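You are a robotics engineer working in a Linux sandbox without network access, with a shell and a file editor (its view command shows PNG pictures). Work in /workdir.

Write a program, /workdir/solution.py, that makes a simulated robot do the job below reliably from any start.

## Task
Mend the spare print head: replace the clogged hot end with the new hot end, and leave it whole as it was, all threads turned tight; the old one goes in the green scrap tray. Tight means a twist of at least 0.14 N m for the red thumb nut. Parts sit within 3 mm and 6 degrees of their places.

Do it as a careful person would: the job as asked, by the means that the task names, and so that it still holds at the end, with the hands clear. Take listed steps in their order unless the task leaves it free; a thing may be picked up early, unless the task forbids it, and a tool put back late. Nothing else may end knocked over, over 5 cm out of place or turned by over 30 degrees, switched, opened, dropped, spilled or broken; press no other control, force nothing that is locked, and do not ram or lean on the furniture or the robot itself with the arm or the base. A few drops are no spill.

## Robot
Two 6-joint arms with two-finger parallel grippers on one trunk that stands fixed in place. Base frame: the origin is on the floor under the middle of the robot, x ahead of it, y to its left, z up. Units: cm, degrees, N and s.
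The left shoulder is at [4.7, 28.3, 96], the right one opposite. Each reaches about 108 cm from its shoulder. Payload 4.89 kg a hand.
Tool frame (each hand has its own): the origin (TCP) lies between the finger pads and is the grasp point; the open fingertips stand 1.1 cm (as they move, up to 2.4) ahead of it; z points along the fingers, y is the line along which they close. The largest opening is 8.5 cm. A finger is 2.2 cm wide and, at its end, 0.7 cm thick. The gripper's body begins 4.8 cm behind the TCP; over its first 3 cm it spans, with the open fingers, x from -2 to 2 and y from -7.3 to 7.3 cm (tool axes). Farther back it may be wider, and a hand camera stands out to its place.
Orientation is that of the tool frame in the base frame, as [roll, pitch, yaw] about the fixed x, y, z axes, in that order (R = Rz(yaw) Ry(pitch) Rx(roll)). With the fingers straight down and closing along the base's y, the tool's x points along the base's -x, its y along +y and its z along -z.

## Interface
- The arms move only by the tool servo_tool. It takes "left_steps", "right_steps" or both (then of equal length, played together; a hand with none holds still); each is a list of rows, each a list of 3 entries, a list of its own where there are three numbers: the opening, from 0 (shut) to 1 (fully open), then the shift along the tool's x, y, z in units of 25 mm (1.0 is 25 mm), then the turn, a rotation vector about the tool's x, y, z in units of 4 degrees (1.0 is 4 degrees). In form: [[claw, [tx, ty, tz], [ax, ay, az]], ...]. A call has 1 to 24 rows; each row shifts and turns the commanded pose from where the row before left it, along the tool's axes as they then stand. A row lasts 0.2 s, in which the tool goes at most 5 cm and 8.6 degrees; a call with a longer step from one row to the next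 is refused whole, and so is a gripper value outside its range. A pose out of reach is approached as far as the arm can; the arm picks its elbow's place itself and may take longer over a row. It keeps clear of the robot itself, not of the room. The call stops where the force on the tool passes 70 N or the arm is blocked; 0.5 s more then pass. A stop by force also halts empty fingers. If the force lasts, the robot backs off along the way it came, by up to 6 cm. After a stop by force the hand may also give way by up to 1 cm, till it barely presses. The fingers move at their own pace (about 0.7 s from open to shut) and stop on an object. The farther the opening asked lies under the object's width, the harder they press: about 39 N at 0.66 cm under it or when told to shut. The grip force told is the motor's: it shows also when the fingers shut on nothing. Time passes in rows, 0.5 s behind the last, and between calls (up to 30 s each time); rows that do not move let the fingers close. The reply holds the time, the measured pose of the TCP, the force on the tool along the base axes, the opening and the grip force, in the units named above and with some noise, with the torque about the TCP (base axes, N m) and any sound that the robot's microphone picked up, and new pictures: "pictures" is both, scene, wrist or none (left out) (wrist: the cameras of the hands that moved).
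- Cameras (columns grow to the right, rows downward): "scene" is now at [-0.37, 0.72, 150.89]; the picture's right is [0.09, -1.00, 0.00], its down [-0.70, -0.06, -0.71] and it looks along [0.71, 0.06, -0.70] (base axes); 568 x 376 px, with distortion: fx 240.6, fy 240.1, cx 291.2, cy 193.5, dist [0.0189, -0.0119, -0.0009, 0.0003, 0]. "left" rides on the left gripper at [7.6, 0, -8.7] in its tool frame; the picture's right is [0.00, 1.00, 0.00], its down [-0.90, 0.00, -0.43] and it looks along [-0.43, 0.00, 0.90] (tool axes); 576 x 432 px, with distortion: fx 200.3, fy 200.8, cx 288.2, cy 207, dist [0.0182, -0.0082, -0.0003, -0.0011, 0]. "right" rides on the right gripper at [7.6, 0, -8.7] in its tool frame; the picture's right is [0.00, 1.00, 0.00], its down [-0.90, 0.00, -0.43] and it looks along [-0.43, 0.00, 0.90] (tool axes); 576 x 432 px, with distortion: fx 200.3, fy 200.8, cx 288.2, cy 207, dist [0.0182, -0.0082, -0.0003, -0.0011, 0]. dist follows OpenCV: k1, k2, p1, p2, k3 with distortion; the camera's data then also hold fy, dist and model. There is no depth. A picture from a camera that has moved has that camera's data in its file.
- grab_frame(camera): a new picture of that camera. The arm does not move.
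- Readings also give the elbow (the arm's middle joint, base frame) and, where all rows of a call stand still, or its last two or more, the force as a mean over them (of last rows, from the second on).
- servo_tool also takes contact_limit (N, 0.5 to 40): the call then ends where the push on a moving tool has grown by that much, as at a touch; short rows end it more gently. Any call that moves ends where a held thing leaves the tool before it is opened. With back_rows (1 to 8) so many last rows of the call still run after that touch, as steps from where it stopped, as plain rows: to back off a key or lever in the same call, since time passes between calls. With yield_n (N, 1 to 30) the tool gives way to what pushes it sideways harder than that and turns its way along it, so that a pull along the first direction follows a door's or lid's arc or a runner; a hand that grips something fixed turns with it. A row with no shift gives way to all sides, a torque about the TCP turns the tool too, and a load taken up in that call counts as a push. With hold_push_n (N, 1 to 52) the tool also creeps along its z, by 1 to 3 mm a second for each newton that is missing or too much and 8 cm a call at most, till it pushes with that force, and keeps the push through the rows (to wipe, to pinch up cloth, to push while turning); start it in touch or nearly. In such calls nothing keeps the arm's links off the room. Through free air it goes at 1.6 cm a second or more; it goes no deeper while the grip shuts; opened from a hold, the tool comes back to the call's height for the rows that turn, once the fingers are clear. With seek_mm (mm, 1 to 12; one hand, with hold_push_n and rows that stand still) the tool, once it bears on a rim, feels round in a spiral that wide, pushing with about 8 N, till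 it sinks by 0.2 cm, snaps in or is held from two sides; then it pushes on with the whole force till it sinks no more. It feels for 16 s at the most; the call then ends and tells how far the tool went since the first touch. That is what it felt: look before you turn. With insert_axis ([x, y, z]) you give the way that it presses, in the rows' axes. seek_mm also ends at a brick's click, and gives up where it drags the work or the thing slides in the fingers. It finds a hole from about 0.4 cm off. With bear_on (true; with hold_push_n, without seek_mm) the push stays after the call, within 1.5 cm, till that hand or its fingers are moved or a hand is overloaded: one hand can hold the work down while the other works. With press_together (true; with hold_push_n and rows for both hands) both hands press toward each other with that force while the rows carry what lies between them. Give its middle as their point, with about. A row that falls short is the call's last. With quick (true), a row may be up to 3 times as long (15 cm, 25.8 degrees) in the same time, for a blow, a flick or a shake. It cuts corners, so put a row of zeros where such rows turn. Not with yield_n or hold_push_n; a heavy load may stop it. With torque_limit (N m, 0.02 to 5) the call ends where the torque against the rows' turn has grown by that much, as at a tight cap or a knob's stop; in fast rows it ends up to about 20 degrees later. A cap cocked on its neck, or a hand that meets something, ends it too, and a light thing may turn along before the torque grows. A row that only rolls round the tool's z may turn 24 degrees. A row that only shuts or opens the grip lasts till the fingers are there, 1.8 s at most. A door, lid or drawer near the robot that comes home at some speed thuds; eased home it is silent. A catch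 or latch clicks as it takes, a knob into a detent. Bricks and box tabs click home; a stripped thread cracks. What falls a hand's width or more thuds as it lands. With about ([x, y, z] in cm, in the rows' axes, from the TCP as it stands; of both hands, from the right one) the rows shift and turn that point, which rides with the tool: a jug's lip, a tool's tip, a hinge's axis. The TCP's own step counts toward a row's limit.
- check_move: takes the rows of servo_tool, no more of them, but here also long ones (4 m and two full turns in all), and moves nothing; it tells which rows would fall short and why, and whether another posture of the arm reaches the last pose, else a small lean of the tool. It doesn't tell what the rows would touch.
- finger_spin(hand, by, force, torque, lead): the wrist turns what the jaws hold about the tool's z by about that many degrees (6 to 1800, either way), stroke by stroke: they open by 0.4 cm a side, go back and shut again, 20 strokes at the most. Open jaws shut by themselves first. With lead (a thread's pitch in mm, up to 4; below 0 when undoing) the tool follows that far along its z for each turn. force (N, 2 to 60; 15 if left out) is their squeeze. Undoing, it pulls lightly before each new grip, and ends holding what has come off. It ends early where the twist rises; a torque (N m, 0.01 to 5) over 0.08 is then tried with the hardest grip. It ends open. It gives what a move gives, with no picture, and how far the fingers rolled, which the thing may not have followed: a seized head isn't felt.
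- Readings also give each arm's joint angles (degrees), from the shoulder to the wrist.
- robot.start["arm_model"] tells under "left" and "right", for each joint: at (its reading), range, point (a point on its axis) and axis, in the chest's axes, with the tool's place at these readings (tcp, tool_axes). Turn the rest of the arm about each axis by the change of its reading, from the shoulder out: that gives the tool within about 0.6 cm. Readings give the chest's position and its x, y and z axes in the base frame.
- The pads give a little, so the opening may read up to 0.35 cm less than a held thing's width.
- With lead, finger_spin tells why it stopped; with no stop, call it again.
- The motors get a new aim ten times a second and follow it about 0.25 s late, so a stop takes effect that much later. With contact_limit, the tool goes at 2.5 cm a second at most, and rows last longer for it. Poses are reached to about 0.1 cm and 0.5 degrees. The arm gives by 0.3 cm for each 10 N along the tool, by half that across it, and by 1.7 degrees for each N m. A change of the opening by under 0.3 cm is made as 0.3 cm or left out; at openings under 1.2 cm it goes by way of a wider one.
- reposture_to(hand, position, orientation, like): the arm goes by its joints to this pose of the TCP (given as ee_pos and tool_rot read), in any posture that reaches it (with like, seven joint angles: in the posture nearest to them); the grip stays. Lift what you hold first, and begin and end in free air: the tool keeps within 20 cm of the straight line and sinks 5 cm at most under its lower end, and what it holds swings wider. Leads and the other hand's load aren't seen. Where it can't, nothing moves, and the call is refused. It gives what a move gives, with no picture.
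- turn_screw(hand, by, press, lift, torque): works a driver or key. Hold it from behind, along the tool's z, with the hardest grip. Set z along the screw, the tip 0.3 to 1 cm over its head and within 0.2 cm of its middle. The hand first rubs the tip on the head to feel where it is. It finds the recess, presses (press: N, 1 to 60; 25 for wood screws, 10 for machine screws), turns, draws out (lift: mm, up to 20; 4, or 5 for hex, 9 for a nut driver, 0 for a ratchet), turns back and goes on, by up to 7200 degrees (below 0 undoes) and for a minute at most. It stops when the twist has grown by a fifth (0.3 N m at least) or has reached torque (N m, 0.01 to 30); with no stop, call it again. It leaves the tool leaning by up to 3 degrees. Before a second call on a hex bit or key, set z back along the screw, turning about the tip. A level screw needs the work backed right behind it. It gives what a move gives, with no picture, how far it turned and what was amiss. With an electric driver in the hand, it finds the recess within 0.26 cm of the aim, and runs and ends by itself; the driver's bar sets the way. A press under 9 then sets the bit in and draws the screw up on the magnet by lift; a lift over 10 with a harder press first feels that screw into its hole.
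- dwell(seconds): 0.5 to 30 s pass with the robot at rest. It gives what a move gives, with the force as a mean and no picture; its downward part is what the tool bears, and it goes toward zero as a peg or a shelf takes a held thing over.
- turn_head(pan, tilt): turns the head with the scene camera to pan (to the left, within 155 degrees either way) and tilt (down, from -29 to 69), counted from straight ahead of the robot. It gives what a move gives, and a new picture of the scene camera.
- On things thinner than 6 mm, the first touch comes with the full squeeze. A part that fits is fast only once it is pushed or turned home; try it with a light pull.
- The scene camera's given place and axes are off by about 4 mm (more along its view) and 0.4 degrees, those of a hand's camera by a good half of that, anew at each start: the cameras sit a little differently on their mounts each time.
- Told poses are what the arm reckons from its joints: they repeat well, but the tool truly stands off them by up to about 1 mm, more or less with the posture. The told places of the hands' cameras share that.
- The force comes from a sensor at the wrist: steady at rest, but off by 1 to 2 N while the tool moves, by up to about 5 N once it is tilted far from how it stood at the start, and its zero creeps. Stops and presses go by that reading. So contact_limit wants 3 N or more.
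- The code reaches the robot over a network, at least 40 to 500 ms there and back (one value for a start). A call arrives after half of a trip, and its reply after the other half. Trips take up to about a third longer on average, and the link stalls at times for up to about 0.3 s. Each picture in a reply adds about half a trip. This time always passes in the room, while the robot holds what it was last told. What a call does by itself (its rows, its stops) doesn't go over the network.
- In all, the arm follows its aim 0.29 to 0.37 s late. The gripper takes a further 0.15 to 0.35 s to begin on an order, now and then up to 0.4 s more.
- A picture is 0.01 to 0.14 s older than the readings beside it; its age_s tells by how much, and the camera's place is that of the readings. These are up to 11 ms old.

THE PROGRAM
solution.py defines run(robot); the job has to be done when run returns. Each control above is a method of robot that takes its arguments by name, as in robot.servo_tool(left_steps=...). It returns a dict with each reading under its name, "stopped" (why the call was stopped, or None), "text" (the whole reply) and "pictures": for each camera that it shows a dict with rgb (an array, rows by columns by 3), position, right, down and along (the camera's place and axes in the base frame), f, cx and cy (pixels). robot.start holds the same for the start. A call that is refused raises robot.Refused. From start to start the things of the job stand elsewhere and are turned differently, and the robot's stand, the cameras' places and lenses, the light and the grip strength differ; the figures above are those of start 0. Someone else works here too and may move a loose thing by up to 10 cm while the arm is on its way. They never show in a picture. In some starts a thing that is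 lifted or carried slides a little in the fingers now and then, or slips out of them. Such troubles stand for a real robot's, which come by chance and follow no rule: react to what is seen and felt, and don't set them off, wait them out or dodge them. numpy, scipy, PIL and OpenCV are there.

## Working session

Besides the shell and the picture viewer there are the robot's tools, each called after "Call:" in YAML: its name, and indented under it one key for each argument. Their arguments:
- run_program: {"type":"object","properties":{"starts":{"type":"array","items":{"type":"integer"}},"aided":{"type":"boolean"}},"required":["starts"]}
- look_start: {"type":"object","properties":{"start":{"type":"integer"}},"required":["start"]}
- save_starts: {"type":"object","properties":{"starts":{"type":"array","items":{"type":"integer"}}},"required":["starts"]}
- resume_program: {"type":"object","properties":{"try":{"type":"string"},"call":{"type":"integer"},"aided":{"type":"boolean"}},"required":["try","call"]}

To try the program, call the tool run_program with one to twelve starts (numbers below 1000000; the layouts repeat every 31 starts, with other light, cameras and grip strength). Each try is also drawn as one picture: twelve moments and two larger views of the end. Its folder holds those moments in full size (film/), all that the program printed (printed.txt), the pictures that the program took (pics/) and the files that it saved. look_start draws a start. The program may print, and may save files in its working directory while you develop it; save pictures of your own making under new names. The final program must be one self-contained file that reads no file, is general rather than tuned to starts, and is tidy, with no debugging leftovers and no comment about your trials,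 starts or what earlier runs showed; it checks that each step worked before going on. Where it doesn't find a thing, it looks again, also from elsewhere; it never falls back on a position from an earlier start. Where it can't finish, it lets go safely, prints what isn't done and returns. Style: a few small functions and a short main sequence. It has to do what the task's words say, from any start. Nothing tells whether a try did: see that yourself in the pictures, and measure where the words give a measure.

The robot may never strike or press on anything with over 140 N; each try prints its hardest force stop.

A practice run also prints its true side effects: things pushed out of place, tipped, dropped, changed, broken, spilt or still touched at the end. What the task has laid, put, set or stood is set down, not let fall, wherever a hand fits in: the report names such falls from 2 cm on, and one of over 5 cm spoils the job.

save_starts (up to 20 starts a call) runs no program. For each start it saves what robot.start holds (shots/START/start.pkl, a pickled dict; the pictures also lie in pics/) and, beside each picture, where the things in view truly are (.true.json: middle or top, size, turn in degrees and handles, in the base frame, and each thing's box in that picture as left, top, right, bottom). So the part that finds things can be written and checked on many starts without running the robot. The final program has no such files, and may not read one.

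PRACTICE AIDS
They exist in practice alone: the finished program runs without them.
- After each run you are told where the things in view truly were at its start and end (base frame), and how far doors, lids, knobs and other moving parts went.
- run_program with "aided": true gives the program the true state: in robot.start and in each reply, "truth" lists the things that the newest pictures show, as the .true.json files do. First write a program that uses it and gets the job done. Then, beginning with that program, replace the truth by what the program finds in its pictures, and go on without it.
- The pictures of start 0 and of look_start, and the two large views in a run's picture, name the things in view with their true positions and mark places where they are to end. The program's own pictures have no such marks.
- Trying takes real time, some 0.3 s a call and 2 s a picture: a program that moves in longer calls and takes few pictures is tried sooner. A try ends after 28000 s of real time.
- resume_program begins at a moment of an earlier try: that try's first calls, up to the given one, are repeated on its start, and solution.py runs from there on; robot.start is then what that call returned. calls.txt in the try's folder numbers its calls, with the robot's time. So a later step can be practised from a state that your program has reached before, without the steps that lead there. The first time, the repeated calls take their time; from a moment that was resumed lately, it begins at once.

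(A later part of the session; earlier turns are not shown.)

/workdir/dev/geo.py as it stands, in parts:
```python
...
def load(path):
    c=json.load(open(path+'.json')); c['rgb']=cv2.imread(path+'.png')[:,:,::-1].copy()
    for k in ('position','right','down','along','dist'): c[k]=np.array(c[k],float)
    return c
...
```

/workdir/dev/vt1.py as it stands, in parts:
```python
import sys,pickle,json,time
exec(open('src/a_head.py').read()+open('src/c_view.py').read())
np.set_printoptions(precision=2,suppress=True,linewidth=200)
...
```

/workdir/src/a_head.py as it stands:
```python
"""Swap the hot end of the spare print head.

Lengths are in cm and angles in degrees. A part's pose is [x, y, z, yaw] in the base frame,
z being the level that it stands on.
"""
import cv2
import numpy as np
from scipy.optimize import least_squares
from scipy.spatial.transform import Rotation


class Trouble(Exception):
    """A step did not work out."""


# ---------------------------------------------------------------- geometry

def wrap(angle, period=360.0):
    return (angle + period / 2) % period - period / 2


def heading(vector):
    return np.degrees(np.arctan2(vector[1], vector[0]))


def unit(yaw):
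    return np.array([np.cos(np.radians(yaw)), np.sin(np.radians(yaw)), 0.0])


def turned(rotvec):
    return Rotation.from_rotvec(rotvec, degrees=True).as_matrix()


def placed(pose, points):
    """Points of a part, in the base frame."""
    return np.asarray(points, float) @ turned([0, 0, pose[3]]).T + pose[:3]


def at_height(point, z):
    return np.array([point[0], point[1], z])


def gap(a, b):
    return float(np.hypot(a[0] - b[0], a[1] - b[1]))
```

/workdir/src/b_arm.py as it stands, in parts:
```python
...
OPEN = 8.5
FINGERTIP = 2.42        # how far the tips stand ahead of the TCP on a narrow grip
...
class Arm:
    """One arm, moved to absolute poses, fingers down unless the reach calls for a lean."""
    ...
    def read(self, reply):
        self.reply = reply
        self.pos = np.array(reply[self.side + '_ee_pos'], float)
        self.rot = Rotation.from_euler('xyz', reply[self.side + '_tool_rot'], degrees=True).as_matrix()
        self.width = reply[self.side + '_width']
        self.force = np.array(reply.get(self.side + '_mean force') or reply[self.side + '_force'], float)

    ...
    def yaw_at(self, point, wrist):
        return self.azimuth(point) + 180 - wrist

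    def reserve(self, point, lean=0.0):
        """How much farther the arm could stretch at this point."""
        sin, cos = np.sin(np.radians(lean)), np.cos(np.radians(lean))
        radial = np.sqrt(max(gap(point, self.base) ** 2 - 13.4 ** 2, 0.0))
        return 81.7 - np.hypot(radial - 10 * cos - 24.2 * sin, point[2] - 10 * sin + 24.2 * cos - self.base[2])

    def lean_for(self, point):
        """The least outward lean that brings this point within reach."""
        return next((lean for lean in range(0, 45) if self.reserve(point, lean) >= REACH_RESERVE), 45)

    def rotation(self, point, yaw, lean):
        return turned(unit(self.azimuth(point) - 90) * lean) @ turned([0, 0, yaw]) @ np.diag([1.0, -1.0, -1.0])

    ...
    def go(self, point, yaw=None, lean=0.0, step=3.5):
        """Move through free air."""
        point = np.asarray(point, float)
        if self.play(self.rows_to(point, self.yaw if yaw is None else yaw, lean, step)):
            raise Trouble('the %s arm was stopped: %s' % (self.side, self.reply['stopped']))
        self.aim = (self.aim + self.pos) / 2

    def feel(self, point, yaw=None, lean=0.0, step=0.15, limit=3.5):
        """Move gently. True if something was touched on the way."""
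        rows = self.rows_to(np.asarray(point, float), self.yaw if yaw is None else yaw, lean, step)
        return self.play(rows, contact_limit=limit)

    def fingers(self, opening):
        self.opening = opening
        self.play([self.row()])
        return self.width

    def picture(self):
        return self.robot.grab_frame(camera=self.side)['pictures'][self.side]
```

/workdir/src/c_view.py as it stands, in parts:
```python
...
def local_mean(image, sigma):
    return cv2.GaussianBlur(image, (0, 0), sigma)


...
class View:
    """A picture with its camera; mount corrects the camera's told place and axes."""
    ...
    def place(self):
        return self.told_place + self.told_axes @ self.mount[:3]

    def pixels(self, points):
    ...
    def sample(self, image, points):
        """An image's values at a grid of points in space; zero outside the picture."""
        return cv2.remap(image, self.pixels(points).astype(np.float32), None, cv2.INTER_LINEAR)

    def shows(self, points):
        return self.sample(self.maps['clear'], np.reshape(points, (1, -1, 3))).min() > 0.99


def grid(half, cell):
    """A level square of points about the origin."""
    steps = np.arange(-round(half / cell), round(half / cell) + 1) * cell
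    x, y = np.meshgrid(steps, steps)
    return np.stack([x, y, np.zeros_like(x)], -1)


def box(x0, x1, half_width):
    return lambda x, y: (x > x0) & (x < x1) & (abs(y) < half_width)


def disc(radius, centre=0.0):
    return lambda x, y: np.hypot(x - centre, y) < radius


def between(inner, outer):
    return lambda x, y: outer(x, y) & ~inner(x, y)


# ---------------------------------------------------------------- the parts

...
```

View /tmp/m.png

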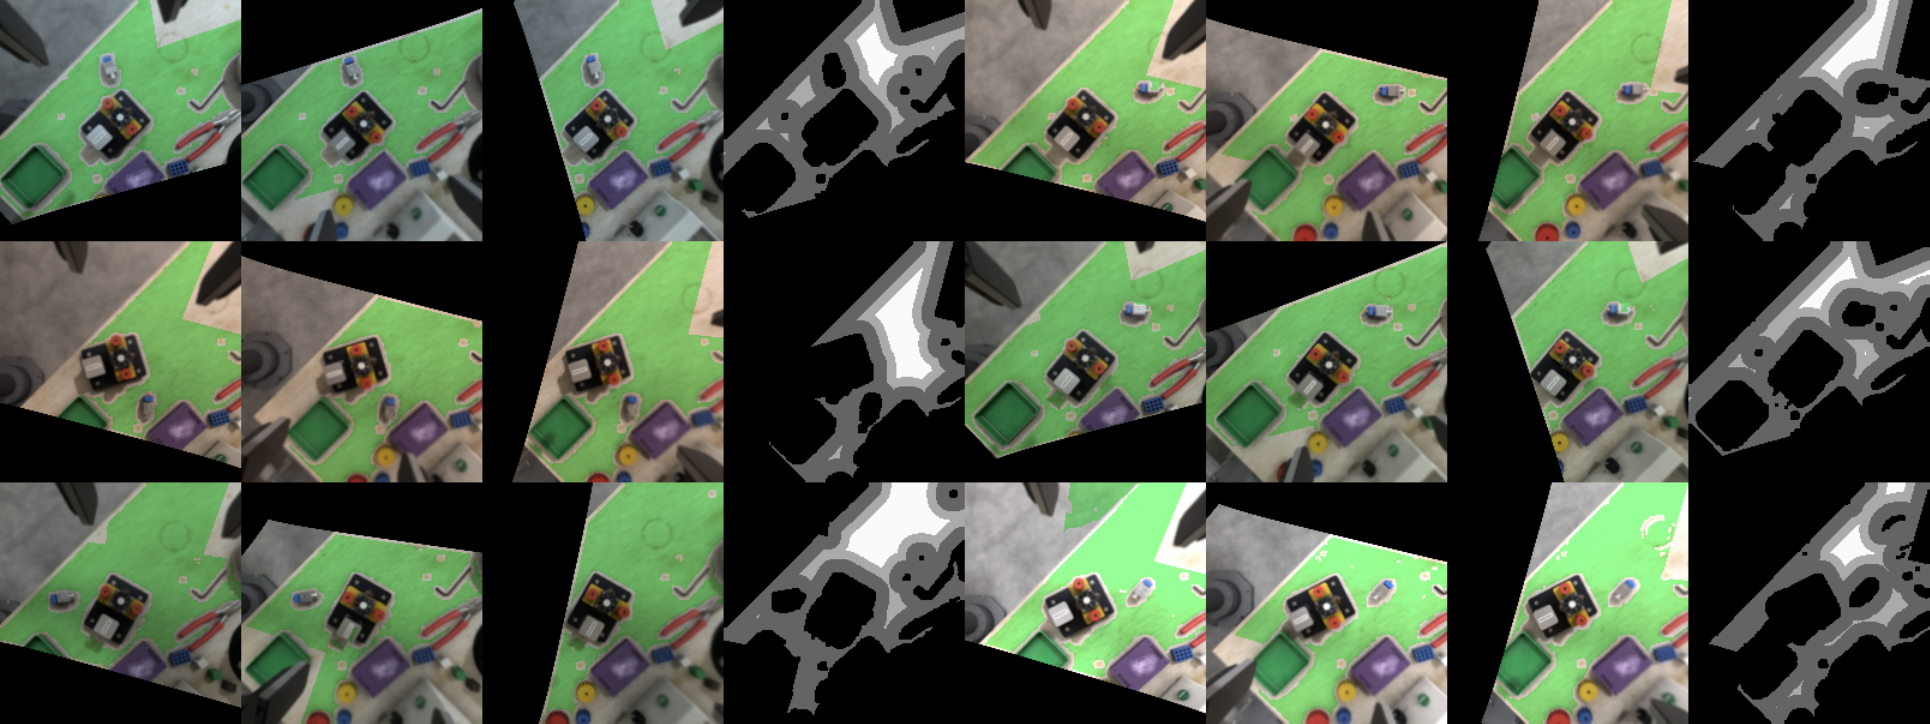

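```bash
cd /workdir; python - <<'E'
s=open('src/c_view.py').read()
a=s.index("# ---------------------------------------------------------------- the parts")
s=s[:a].replace('''        return self.sample(self.maps['clear'], np.reshape(points, (1, -1, 3))).min() > 0.99
''','''        return self.sample(self.maps['clear'], np.reshape(points, (1, -1, 3))).min() > 0.99

    def hide(self, corners):
        cv2.fillConvexPoly(self.maps['clear'], cv2.convexHull(np.int32(self.pixels(corners))), 0)
''')
s+='''def cuboid(xs, ys, zs):
    return np.array([[x, y, z] for x in xs for y in ys for z in zs], float)


CELL = 0.04


def best_match(view, image, pattern, near, reach, threshold, sharpen=lambda patch: patch):
    """The point on near's level where an image matches a square pattern, or None."""
    patch = view.sample(image, grid(reach + len(pattern) // 2 * CELL, CELL) + near)
    match = cv2.matchTemplate(sharpen(patch), sharpen(pattern), cv2.TM_CCOEFF_NORMED)
    offsets = grid(len(match) // 2 * CELL, CELL)
    peak = offsets[np.unravel_index(match.argmax(), match.shape)]
    best_match.score = match.max()  #DBG
    if match.max() < threshold or np.abs(peak).max() > reach - 0.1:
        return None
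    weight = np.maximum(match - match.max() + 0.08, 0) * (np.linalg.norm(offsets - peak, axis=-1) < 0.2)
    return near + (offsets * weight[..., None]).sum((0, 1)) / weight.sum()


def ring_finder(channel, inner, outer, size, threshold):
    """Makes a function that finds the middle of a level ring close to a point."""
    def find_ring(view, near, reach):
        radius = np.linalg.norm(grid(size, CELL), axis=-1)
        blur = 0.9 * np.linalg.norm(near - view.place) / view.focal[0] / CELL
        pattern = local_mean(np.float32((radius > inner) & (radius < outer)), blur)
        point = best_match(view, view.maps[channel], pattern, near, reach, threshold)
        return point if point is not None and view.shows(point + grid(0.3, 0.3)) else None
    return find_ring


def fit_rings(finder, model):
    """Makes a function that corrects a part's pose from the rings at these points of it."""
    def refine(view, pose, reach):
        pairs = [(mark, finder(view, placed(pose, mark), reach)) for mark in model]
        pairs = [pair for pair in pairs if pair[1] is not None]
        if len(pairs) < min(2, len(model)):
            return None
        marks, seen = np.array(pairs).transpose(1, 0, 2)
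        pose = pose[:4].copy()
        if len(pairs) > 1:
            spread = [(points - points.mean(0)) @ [1, 1j, 0] for points in (placed(pose, marks), seen)]
            pose[3] += np.degrees(np.angle(np.vdot(*spread)))
        pose[:3] += (seen - placed(pose, marks)).mean(0)
        return pose if np.abs(seen - placed(pose, marks)).max() < 0.22 else None
    return refine


def fit_blue_block(view, pose, reach):
    """Correct the new hot end's place from the outline of its blue block."""
    corners = placed(pose, cuboid((1.73, 2.79), (-0.96, 0.96), (0.39, 1.81)))
    middle, rays = corners.mean(0), corners - view.place
    outline = view.place + rays * (middle[2] - view.place[2]) / rays[:, 2:] - middle
    pattern = np.zeros((117, 117), np.uint8)
    cv2.fillConvexPoly(pattern, cv2.convexHull(np.int32((outline[:, :2] / CELL + 58) * 16)), 255, cv2.LINE_AA, 4)
    point = best_match(view, view.maps['blueness'], local_mean(np.float32(pattern), 1.3), middle, reach, 0.3,
                       lambda image: local_mean(image, 0.8) - local_mean(image, 3.8))
    return None if point is None else np.r_[pose[:3] + point - middle, pose[3]]


def candidates(view, part, near, reach, cell, strictness=1.0):
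    """Poses within reach of a point where the picture looks like the part, the likeliest first."""
    field = grid(reach + part.radius, cell) + near[:3]
    layers = [view.sample(view.maps[colour.split()[-1]] * view.maps['clear'], field + [0, 0, height])
              for colour, height, _ in part.patches]
    yaws = np.arange(0, part.period, 5 if reach < 20 else 10)
    scores = []
    for yaw in yaws:
        local = grid(part.radius, cell) @ turned([0, 0, yaw])
        score = 1.0
        for layer, (colour, _, shape) in zip(layers, part.patches):
            kernel = np.float32(shape(local[..., 0], local[..., 1]))
            share = np.clip(cv2.filter2D(layer, -1, kernel / kernel.sum()), 0, 1)
            score = score * ((1 - share) ** 2 if colour.startswith('no ') else share)
        scores.append(score ** (1 / len(layers)))
    best, best_yaw = np.max(scores, 0), yaws[np.argmax(scores, 0)]
    best[np.linalg.norm(field - near[:3], axis=-1) > reach] = 0
    found = []
    while best.max() > part.threshold * strictness and len(found) < 4:
        index = np.unravel_index(best.argmax(), best.shape)
        yaw = near[3] + wrap(best_yaw[index] - near[3], part.period)
        found.append((best.max() - part.homing * gap(field[index], near), np.r_[field[index], yaw]))
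        best[np.linalg.norm(field - field[index], axis=-1) < part.radius * 0.7] = 0
    log('cand', part.name, [(round(s, 2), p) for s, p in found])  #DBG
    return [pose for _, pose in sorted(found, key=lambda entry: -entry[0])]


def bare_bench(view, head, field):
    """Which points of a level field the picture shows, and which of them are bare bench."""
    rgb = view.sample(local_mean(np.float32(view.rgb), 1.0), field)
    seen = view.sample(view.maps['clear'], field) > 0.99
    local = (field - head[:3]) @ turned([0, 0, head[3]])
    around = seen & between(box(-9.5, 6.2, 6.2), box(-13.5, 10.2, 10.2))(local[..., 0], local[..., 1])
    tint = rgb / (rgb.sum(2, keepdims=True) + 12)
    light = np.log(rgb.sum(2) + 12)
    tone = light + 7 * (tint[..., 0] - tint[..., 2])     # the wood is lighter and warmer than the floor
    usual = np.percentile(tone[around], 65)
    coloured = np.abs(tint - np.median(tint[around & (abs(tone - usual) < 0.1)], 0)).max(2) > 0.05
    steps = cv2.morphologyEx(np.dstack([tone / 0.15, light / 0.19]), cv2.MORPH_GRADIENT, np.ones((3, 3)))
    plain = seen & ~coloured & (steps.max(2) < 1) & (tone > usual - 0.45)
    count, labels = cv2.connectedComponents(cv2.erode(np.uint8(plain), np.ones((2, 2))), connectivity=4)
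    votes = np.bincount(labels[around & (labels > 0) & (tone > usual - 0.15)], minlength=count)
    return seen, np.isin(labels, np.flatnonzero(votes > 0.1 * votes.sum()))

'''
open('src/c_view.py','w').write(s)

s=open('src/a_head.py').read()
s=s.replace("import cv2\n","from dataclasses import dataclass\n\nimport cv2\n")
open('src/a_head.py','w').write(s)
E
cat > src/d_parts.py <<'E'

# ---------------------------------------------------------------- the parts
# The head's frame lies midway between its studs, with x toward the nozzle.

@dataclass
class Part:
    name: str
    patches: list           # (colour, height, shape); 'no ...' where a colour must be absent
    threshold: float        # least score of those patches
    radius: float           # they lie within this square
    period: float           # it looks the same after this turn
    refine: object = None   # corrects a rough pose from a close picture
    homing: float = 0.0     # how much a candidate loses for each cm from its last place
    grip: float = 0.0       # height of the TCP over its foot when it is held
    grip_yaw: float = 0.0
    width: float = 0.0      # between the fingers
    opening: float = OPEN   # clears it and its neighbours on the head
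    room: float = 0.0       # bare bench that it needs around it


SCREWS = cuboid((3.5, -6.8), (3.6, -3.6), (1.8,))
MOTOR_TOP = np.array([-6.3, 0.0, 6.0])
HEAD_BODY = np.vstack([cuboid((-8.5, 5.2), (-5.2, 5.2), (1.7,)), cuboid((-1.1, 1.1), (-4.7, 4.7), (7.0,))])
STUD_TOP, NUT_TOP, THREAD_PITCH = 6.0, 6.8, 0.1

find_screw = ring_finder('grey', 0.16, 0.47, 0.72, 0.87)

HEAD = Part('print head', [
    ('dark', 1.6, box(2.6, 5.0, 5.0)),
    ('dark', 1.6, between(box(-9, -2.5, 2.5), box(-8.3, -2.6, 5.0))),
    ('no dark', 1.6, between(box(-8.7, 5.4, 5.4), box(-9.7, 6.4, 6.4))),
    ('no dark', 6.0, box(-7.9, -4.7, 1.6)),
    ('yellow', 3.4, box(-2.1, 2.1, 4.7))],
    0.45, 12.0, 360, fit_rings(find_screw, SCREWS))
MOTOR = Part('motor', [], 0, 0, 180, grip=6.7, width=4.0, opening=5.8)
SHROUD = Part('fan shroud', [
    ('yellow', 3.0, lambda x, y: box(-2.1, 2.1, 4.7)(x, y) & (y > 2.3)),
    ('yellow', 3.0, lambda x, y: box(-2.1, 2.1, 4.7)(x, y) & (y < -2.3)),
    ('no yellow', 3.0, between(box(-2.4, 2.4, 5.0), box(-3.4, 3.4, 6.0))),
    ('no yellow', 4.0, box(-1.8, 1.8, 1.8))],
    0.6, 7.0, 180, fit_rings(ring_finder('grey', 0.3, 9.0, 0.6, 0.75), cuboid((0,), (3.6, -3.6), (3.0,))),
    grip=5.38, grip_yaw=90, width=4.0, opening=5.2, room=6.0)
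NUT = Part('thumb nut', [
    ('red', 1.4, disc(1.1)),
    ('no red', 1.1, between(disc(1.9), disc(2.8)))],
    0.8, 3.0, 5, fit_rings(ring_finder('brass', 0.2, 0.43, 0.64, 0.5), [np.array([0, 0, 2.2])]),
    homing=0.02, grip=3.17, width=2.17, opening=3.0, room=3.6)
NEW_END = Part('new hot end', [
    ('blue', 1.4, box(1.7, 2.9, 1.0)),
    ('no blue', 1.2, between(disc(1.7, 2.3), disc(2.8, 2.3))),
    ('no blue', 2.2, box(-1.2, 1.0, 1.2)),
    ('rough', 2.0, box(-2.4, 1.2, 1.1))],
    0.88, 5.2, 360, fit_blue_block, grip=3.2, width=2.42, opening=3.2, room=4.6)
OLD_END = Part('clogged hot end', [
    ('brown', 1.6, box(-1.3, 2.9, 1.1)),
    ('brown', 1.2, box(-2.5, 3.4, 0.6)),
    ('no brown', 1.2, between(box(-2.9, 4.0, 1.7), box(-3.9, 5.0, 2.7)))],
    0.6, 5.8, 360, grip=3.2, width=2.42, opening=3.2)
TRAY = Part('scrap tray', [
    ('green', 1.5, box(-6, 6, 5)),
    ('no green', 1.5, between(box(-6.5, 6.5, 5.5), box(-8, 8, 7)))],
    0.75, 10.6, 180)


@dataclass
class Item:
    """A part that is moved: its seat in the head's frame, and its pose when it is off the head."""
    part: Part
    seat: tuple
    place: object = None

E
cat > src/e_job.py <<'E'

# ---------------------------------------------------------------- looking

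BENCH_LEVEL = 80.0      # nominal; the true level is felt on the head
TRAVEL = 10.6           # heights over the bench: of the empty hand on its way,
CARRY = 7.3             # of a carried part's foot,
CLOSE, WIDE = 11.5, 26.0    # and of the hand for close and wide pictures


class Work:
    """The arms and what is known about the bench."""

    def __init__(self, robot):
        self.robot = robot
        self.arms = [Arm(robot, 'right'), Arm(robot, 'left')]
        self.arm = self.arms[0]
        self.head = None
        self.tray = None
        self.nuts = [Item(NUT, (0, 3.6, 5.2)), Item(NUT, (0, -3.6, 5.2))]
        self.shroud = Item(SHROUD, (0, 0, 1.6))
        self.old_end, self.new_end = Item(OLD_END, (0, 0, 1.9)), Item(NEW_END, (0, 0, 1.9))

    @property
    def level(self):
        return BENCH_LEVEL if self.head is None else self.head[2]

    def seat(self, item):
        return np.r_[placed(self.head, item.seat), self.head[3]]


def snapshot(arm):
    return View(arm.picture(), arm.mount, arm.width)


def look(arm, point, yaw, height, ahead=3.0):
    """Take a picture of a point from above."""
    yaw = arm.allowed(point, yaw)
    tcp, lean = arm.stance(point[:3], yaw, height, ahead)
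    arm.go(tcp, yaw, lean)
    return snapshot(arm)


def wide_views(arm, point, wrists=(90, 0, -90)):
    arm.opening = arm.opening if arm.load else OPEN
    for wrist in sorted(wrists, key=lambda angle: abs(angle - arm.wrist(arm.aim, arm.yaw))):
        yield look(arm, point, arm.yaw_at(point, wrist), WIDE)


def sightings(work, view, part, near, reach, cell, strictness=1.0):
    if part is not HEAD:
        view.hide(placed(work.head, HEAD_BODY))
    return candidates(view, part, near, reach, cell, strictness)


def inspect(work, part, guess, yaw_for):
    """Follow a guess up with close pictures till the part lies right under the camera."""
    for retry in range(3):
        view = look(work.arm, guess, yaw_for(guess), CLOSE, 7.0 if part is TRAY else 3.0)
        found = sightings(work, view, part, guess, 12, part.radius / 40)
        if not found:
            return None
        pose = part.refine(view, found[0], 0.9) if part.refine else found[0]
        log('inspect', part.name, pose)  #DBG
        if pose is not None and (retry or gap(pose, guess) < 3):
            return pose
        guess = found[0]
    return None


def find(work, part, near, yaw_for=None):
    """A part's pose: look where it was last, else search the bench around there."""
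    arm = work.arm
    yaw_for = yaw_for or (lambda pose: arm.handier(pose, pose[3] + part.grip_yaw))
    arm.opening = arm.opening if arm.load else OPEN
    pose = inspect(work, part, near, yaw_for)
    return search(work, part, near, yaw_for) if pose is None else pose


def search(work, part, near, yaw_for):
    arm, tried = work.arm, []
    for offset in ([0, 0, 0], [-10, 18, 0], [0, -20, 0]):
        for view in wide_views(arm, near[:3] + offset):
            for guess in sightings(work, view, part, near, 40, part.radius / 18, 0.95):
                if arm.lean_for(guess[:3]) < 40 and all(gap(guess, other) > 3 for other in tried):
                    tried.append(guess)
                    pose = inspect(work, part, guess, yaw_for)
                    if pose is not None:
                        return pose
    raise Trouble('the %s was not found' % part.name)


def find_head(work):
    work.head = find(work, HEAD, work.head, lambda pose: pose[3])


def free_places(work, parts, arms):
    """A pose on bare bench for each of these parts, near the head and within the arms' reach."""
    cell, head = 0.3, work.head
    field = grid(30, cell) + head[:3]
    seen, bare = np.sum([bare_bench(view, head, field) for view in wide_views(work.arm, head)], 0)
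    _, labels, stats, _ = cv2.connectedComponentsWithStats(np.uint8(2 * bare <= seen))
    taken = (labels > 0) & (stats[labels, cv2.CC_STAT_AREA] * cell ** 2 > 5)    # smaller spots are stains
    room = cv2.distanceTransform(np.pad(np.uint8(~taken), 1), cv2.DIST_L2, 5)[1:-1, 1:-1] * cell
    room *= work.arm.reserve(field + [0, 0, 12]) > 1.5
    for arm in arms:
        room *= arm.reserve(field + [0, 0, 10], 20) > 1.5
    places = []
    for part in parts:
        merit = (8 * np.minimum(room, part.room) + 2 * np.minimum(room, part.room + 1.5)
                 - np.linalg.norm(field - head[:3], axis=-1))
        index = np.unravel_index(merit.argmax(), merit.shape)
        log('place', part.name, field[index], room[index])  #DBG
        if room[index] < 0.8 * part.room:
            raise Trouble('there is no free place for the ' + part.name)
        places.append(np.r_[field[index], head[3]])
        room = np.minimum(room, np.linalg.norm(field - field[index], axis=-1) - part.room + 1.5)
    return places


# ---------------------------------------------------------------- handling

def rise(work, height=TRAVEL):
    """Back off along the fingers to this height over the bench."""
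    arm = work.arm
    distance = (work.level + height - arm.aim[2]) / -arm.aim_rot[2, 2]
    if distance > 0.1:
        point = arm.aim - arm.aim_rot[:, 2] * distance
        arm.go(point, lean=arm.lean if arm.load else max(arm.lean, arm.lean_for(point) - 2), step=2.0)


def grasp(work, part, pose, yaw, slack=0.0):
    """Come down on a part and shut the fingers on it."""
    arm = work.arm
    tcp, lean = arm.stance(pose[:3] + [0, 0, part.grip - FINGERTIP], yaw, FINGERTIP, reserve=1.0)
    axis = arm.rotation(tcp, yaw, lean)[:, 2]
    arm.opening = part.opening + slack
    arm.go(tcp - axis * max(work.level + TRAVEL - tcp[2], 2) / -axis[2], yaw, lean)
    if abs(arm.width - arm.opening) > 0.3:
        arm.fingers(arm.opening)
    if arm.feel(tcp, yaw, lean, step=0.4):
        raise Trouble('the fingers met something on the way to the ' + part.name)
    if abs(arm.fingers(0) - part.width) > 0.25:
        raise Trouble('the fingers did not shut on the ' + part.name)


def lift(work, item):
    work.arm.load = item
    rise(work, CARRY + item.part.grip)


def release(work, opening):
    work.arm.load = None
    work.arm.fingers(opening)
    rise(work)


def set_down(work, foot, yaw):
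    """Carry the load over a point, lower it till it stands there, and let go."""
    arm, part, lean = work.arm, work.arm.load.part, work.arm.lean
    tcp = foot[:3] + [0, 0, part.grip - FINGERTIP] - arm.rotation(foot[:3], yaw, lean)[:, 2] * FINGERTIP
    arm.go(at_height(tcp, work.level + CARRY + part.grip), yaw, lean)
    touched = arm.feel(tcp + [0, 0, 0.9], yaw, lean, step=0.5) or arm.feel(tcp - [0, 0, 0.8], yaw, lean)
    log('set_down', touched, arm.pos[2] - tcp[2])  #DBG
    if not touched or arm.pos[2] > tcp[2] + 1.5:
        raise Trouble('the %s found no bare bench to stand on' % part.name)
    release(work, part.opening + 0.5)


def park(work, item):
    """Set a carried item down at its place on the bench."""
    arm = work.arm
    set_down(work, item.place, arm.yaw_at(item.place, np.clip(arm.wrist(item.place, arm.yaw), -150, 150))
             if item.part is NUT else item.place[3] + wrap(arm.yaw - item.place[3], 360) // 1 * 0 + arm.turn)


def use_arm(work, arm):
    """Take the other arm out of the way."""
    other = work.arms[arm is work.arms[0]]
    rest = np.array([42.0, 36.0 * other.sign, 114.0])
    if gap(other.aim, rest) > 1:
        other.go(at_height(other.aim, max(other.aim[2], work.level + 16)), lean=other.lean + 4 * (other.lean > 0))
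        other.go(rest, other.yaw_at(rest, 0))
    work.arm = arm

E
```

```text
(no output)
```

```bash
cd /workdir; ls -la . src dev; cat src/a_head.py src/b_arm.py
```

```text
.:
total 48
drwxr-xr-x  8 agent agent 4096 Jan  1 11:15 .
drwxr-xr-x 22 root  root  4096 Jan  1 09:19 ..
drwxr-xr-x  2 agent agent 4096 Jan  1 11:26 dev
drwxr-xr-x  2 agent agent 4096 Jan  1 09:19 pics
drwxr-xr-x 23 agent agent 4096 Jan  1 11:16 runs
drwxr-xr-x 33 agent agent 4096 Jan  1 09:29 shots
-rw-r--r--  1 agent agent 8764 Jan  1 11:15 solution.py
drwxr-xr-x  2 agent agent 4096 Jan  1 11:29 src
drwxr-xr-x  3 agent agent 4096 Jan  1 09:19 start0
-rw-r--r--  1 agent agent  917 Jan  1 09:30 summ.py

dev:
total 96
drwxr-xr-x 2 agent agent 4096 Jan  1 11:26 .
drwxr-xr-x 8 agent agent 4096 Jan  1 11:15 ..
-rw-r--r-- 1 agent agent 2061 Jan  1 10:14 base.py
-rw-r--r-- 1 agent agent 2720 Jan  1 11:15 collect1.py
-rw-r--r-- 1 agent agent  595 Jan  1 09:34 dbg.py
-rw-r--r-- 1 agent agent 1107 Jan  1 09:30 explore1.py
-rw-r--r-- 1 agent agent  283 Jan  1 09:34 explore2.py
-rw-r--r-- 1 agent agent 1269 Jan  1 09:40 explore3.py
-rw-r--r-- 1 agent agent 1433 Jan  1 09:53 explore4.py
-rw-r--r-- 1 agent agent 1849 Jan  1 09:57 explore5.py
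-rw-r--r-- 1 agent agent 1886 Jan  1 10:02 explore6.py
-rw-r--r-- 1 agent agent 1058 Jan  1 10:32 explore7.py
-rw-r--r-- 1 agent agent 1109 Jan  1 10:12 explore8.py
-rw-r--r-- 1 agent agent 1919 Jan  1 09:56 geo.py
-rw-r--r-- 1 agent agent 2352 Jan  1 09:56 meas1.py
-rw-r--r-- 1 agent agent 1094 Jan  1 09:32 mont.py
-rw-r--r-- 1 agent agent 1160 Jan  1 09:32 reach.py
-rw-r--r-- 1 agent agent  878 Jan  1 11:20 vt1.py
-rw-r--r-- 1 agent agent 1225 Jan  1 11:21 vt2.py
-rw-r--r-- 1 agent agent 1952 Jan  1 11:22 vt3.py
-rw-r--r-- 1 agent agent  885 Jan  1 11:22 vt4.py
-rw-r--r-- 1 agent agent 2537 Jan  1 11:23 vt5.py
-rw-r--r-- 1 agent agent 1809 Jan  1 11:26 vt6.py
-rw-r--r-- 1 agent agent 1130 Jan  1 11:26 vt7.py

src:
total 44
drwxr-xr-x 2 agent agent 4096 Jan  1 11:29 .
drwxr-xr-x 8 agent agent 4096 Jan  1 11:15 ..
-rw-r--r-- 1 agent agent 1112 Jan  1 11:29 a_head.py
-rw-r--r-- 1 agent agent 4967 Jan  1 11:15 b_arm.py
-rw-r--r-- 1 agent agent 9769 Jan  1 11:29 c_view.py
-rw-r--r-- 1 agent agent 3262 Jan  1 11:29 d_parts.py
-rw-r--r-- 1 agent agent 7589 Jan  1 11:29 e_job.py
"""Swap the hot end of the spare print head.

Lengths are in cm and angles in degrees. A part's pose is [x, y, z, yaw] in the base frame,
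z being the level that it stands on.
"""
from dataclasses import dataclass

import cv2
import numpy as np
from scipy.optimize import least_squares
from scipy.spatial.transform import Rotation


class Trouble(Exception):
    """A step did not work out."""


# ---------------------------------------------------------------- geometry

def wrap(angle, period=360.0):
    return (angle + period / 2) % period - period / 2


def heading(vector):
    return np.degrees(np.arctan2(vector[1], vector[0]))


def unit(yaw):
    return np.array([np.cos(np.radians(yaw)), np.sin(np.radians(yaw)), 0.0])


def turned(rotvec):
    return Rotation.from_rotvec(rotvec, degrees=True).as_matrix()


def placed(pose, points):
    """Points of a part, in the base frame."""
    return np.asarray(points, float) @ turned([0, 0, pose[3]]).T + pose[:3]


def at_height(point, z):
    return np.array([point[0], point[1], z])


def gap(a, b):
    return float(np.hypot(a[0] - b[0], a[1] - b[1]))


# ---------------------------------------------------------------- arm

OPEN = 8.5
FINGERTIP = 2.42        # how far the tips stand ahead of the TCP on a narrow grip
CAMERA_OFFSET = 7.6
WRIST_LIMIT = 164.0
REACH_RESERVE = 1.5


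class Arm:
    """One arm, moved to absolute poses, fingers down unless the reach calls for a lean."""

    def __init__(self, robot, side):
        self.robot, self.side = robot, side
        self.sign = 1 if side == 'left' else -1
        self.base = np.array([6.0, 42.0 * self.sign, 96.0])
        self.mount = np.zeros(6)
        self.read(robot.start)
        self.opening = min(self.width, OPEN)
        self.aim, self.aim_rot = self.pos, self.rot

    def read(self, reply):
        self.reply = reply
        self.pos = np.array(reply[self.side + '_ee_pos'], float)
        self.rot = Rotation.from_euler('xyz', reply[self.side + '_tool_rot'], degrees=True).as_matrix()
        self.width = reply[self.side + '_width']
        self.force = np.array(reply.get(self.side + '_mean force') or reply[self.side + '_force'], float)

    @property
    def yaw(self):
        return heading(self.aim_rot[:, 0])

    def azimuth(self, point):
        """Direction of the arm's plane with the tool at this point."""
        offset = np.degrees(np.arcsin(13.4 / max(gap(point, self.base), 20.0)))
        return heading(point[:3] - self.base) + self.sign * offset

    def wrist(self, point, yaw):
        """Angle of the last joint; it grows as the tool turns clockwise."""
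        return wrap(self.azimuth(point) + 180 - yaw)

    def yaw_at(self, point, wrist):
        return self.azimuth(point) + 180 - wrist

    def reserve(self, point, lean=0.0):
        """How much farther the arm could stretch at this point."""
        sin, cos = np.sin(np.radians(lean)), np.cos(np.radians(lean))
        radial = np.sqrt(max(gap(point, self.base) ** 2 - 13.4 ** 2, 0.0))
        return 81.7 - np.hypot(radial - 10 * cos - 24.2 * sin, point[2] - 10 * sin + 24.2 * cos - self.base[2])

    def lean_for(self, point):
        """The least outward lean that brings this point within reach."""
        return next((lean for lean in range(0, 45) if self.reserve(point, lean) >= REACH_RESERVE), 45)

    def rotation(self, point, yaw, lean):
        return turned(unit(self.azimuth(point) - 90) * lean) @ turned([0, 0, yaw]) @ np.diag([1.0, -1.0, -1.0])

    def row(self, shift=(0, 0, 0), turn=(0, 0, 0)):
        return [self.opening / OPEN, [float(v) / 2.5 for v in shift], [float(v) / 4 for v in turn]]

    def play(self, rows, **options):
        """Run rows and keep track of the commanded pose. True if the robot stopped early."""
        for first in range(0, len(rows), 24):
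            batch = rows[first:first + 24]
            self.read(self.robot.servo_tool(**{self.side + '_steps': batch}, **options))
            for _, shift, turn in batch:
                self.aim = self.aim + self.aim_rot @ shift * 2.5
                self.aim_rot = self.aim_rot @ turned(np.multiply(turn, 4))
            if self.reply['stopped'] or 'hold_push_n' in options or np.linalg.norm(self.aim - self.pos) > 0.6:
                self.aim, self.aim_rot = self.pos, self.rot
            if self.reply['stopped']:
                return True
        return False

    def rows_to(self, point, yaw, lean, step):
        """Rows that roll the wrist first and then go straight to the point."""
        roll = self.wrist(point, yaw) - self.wrist(self.aim, self.yaw)
        rolls = int(np.ceil(abs(roll) / 23.5)) if abs(roll) > 8 else 0
        rows = [self.row(turn=(0, 0, roll / rolls)) for _ in range(rolls)]
        rot = self.aim_rot @ turned([0, 0, roll if rolls else 0])
        turn = Rotation.from_matrix(rot.T @ self.rotation(point, yaw, lean)).as_rotvec(degrees=True)
        shift = point - self.aim
        count = max(int(np.ceil(np.linalg.norm(shift) / step)), int(np.ceil(np.linalg.norm(turn) / 8)), 1)
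        for _ in range(count):
            rows.append(self.row(rot.T @ shift / count, turn / count))
            rot = rot @ turned(turn / count)
        return rows

    def go(self, point, yaw=None, lean=0.0, step=3.5):
        """Move through free air."""
        point = np.asarray(point, float)
        if self.play(self.rows_to(point, self.yaw if yaw is None else yaw, lean, step)):
            raise Trouble('the %s arm was stopped: %s' % (self.side, self.reply['stopped']))
        self.aim = (self.aim + self.pos) / 2

    def feel(self, point, yaw=None, lean=0.0, step=0.15, limit=3.5):
        """Move gently. True if something was touched on the way."""
        rows = self.rows_to(np.asarray(point, float), self.yaw if yaw is None else yaw, lean, step)
        return self.play(rows, contact_limit=limit)

    def fingers(self, opening):
        self.opening = opening
        self.play([self.row()])
        return self.width

    def picture(self):
        return self.robot.grab_frame(camera=self.side)['pictures'][self.side]
```

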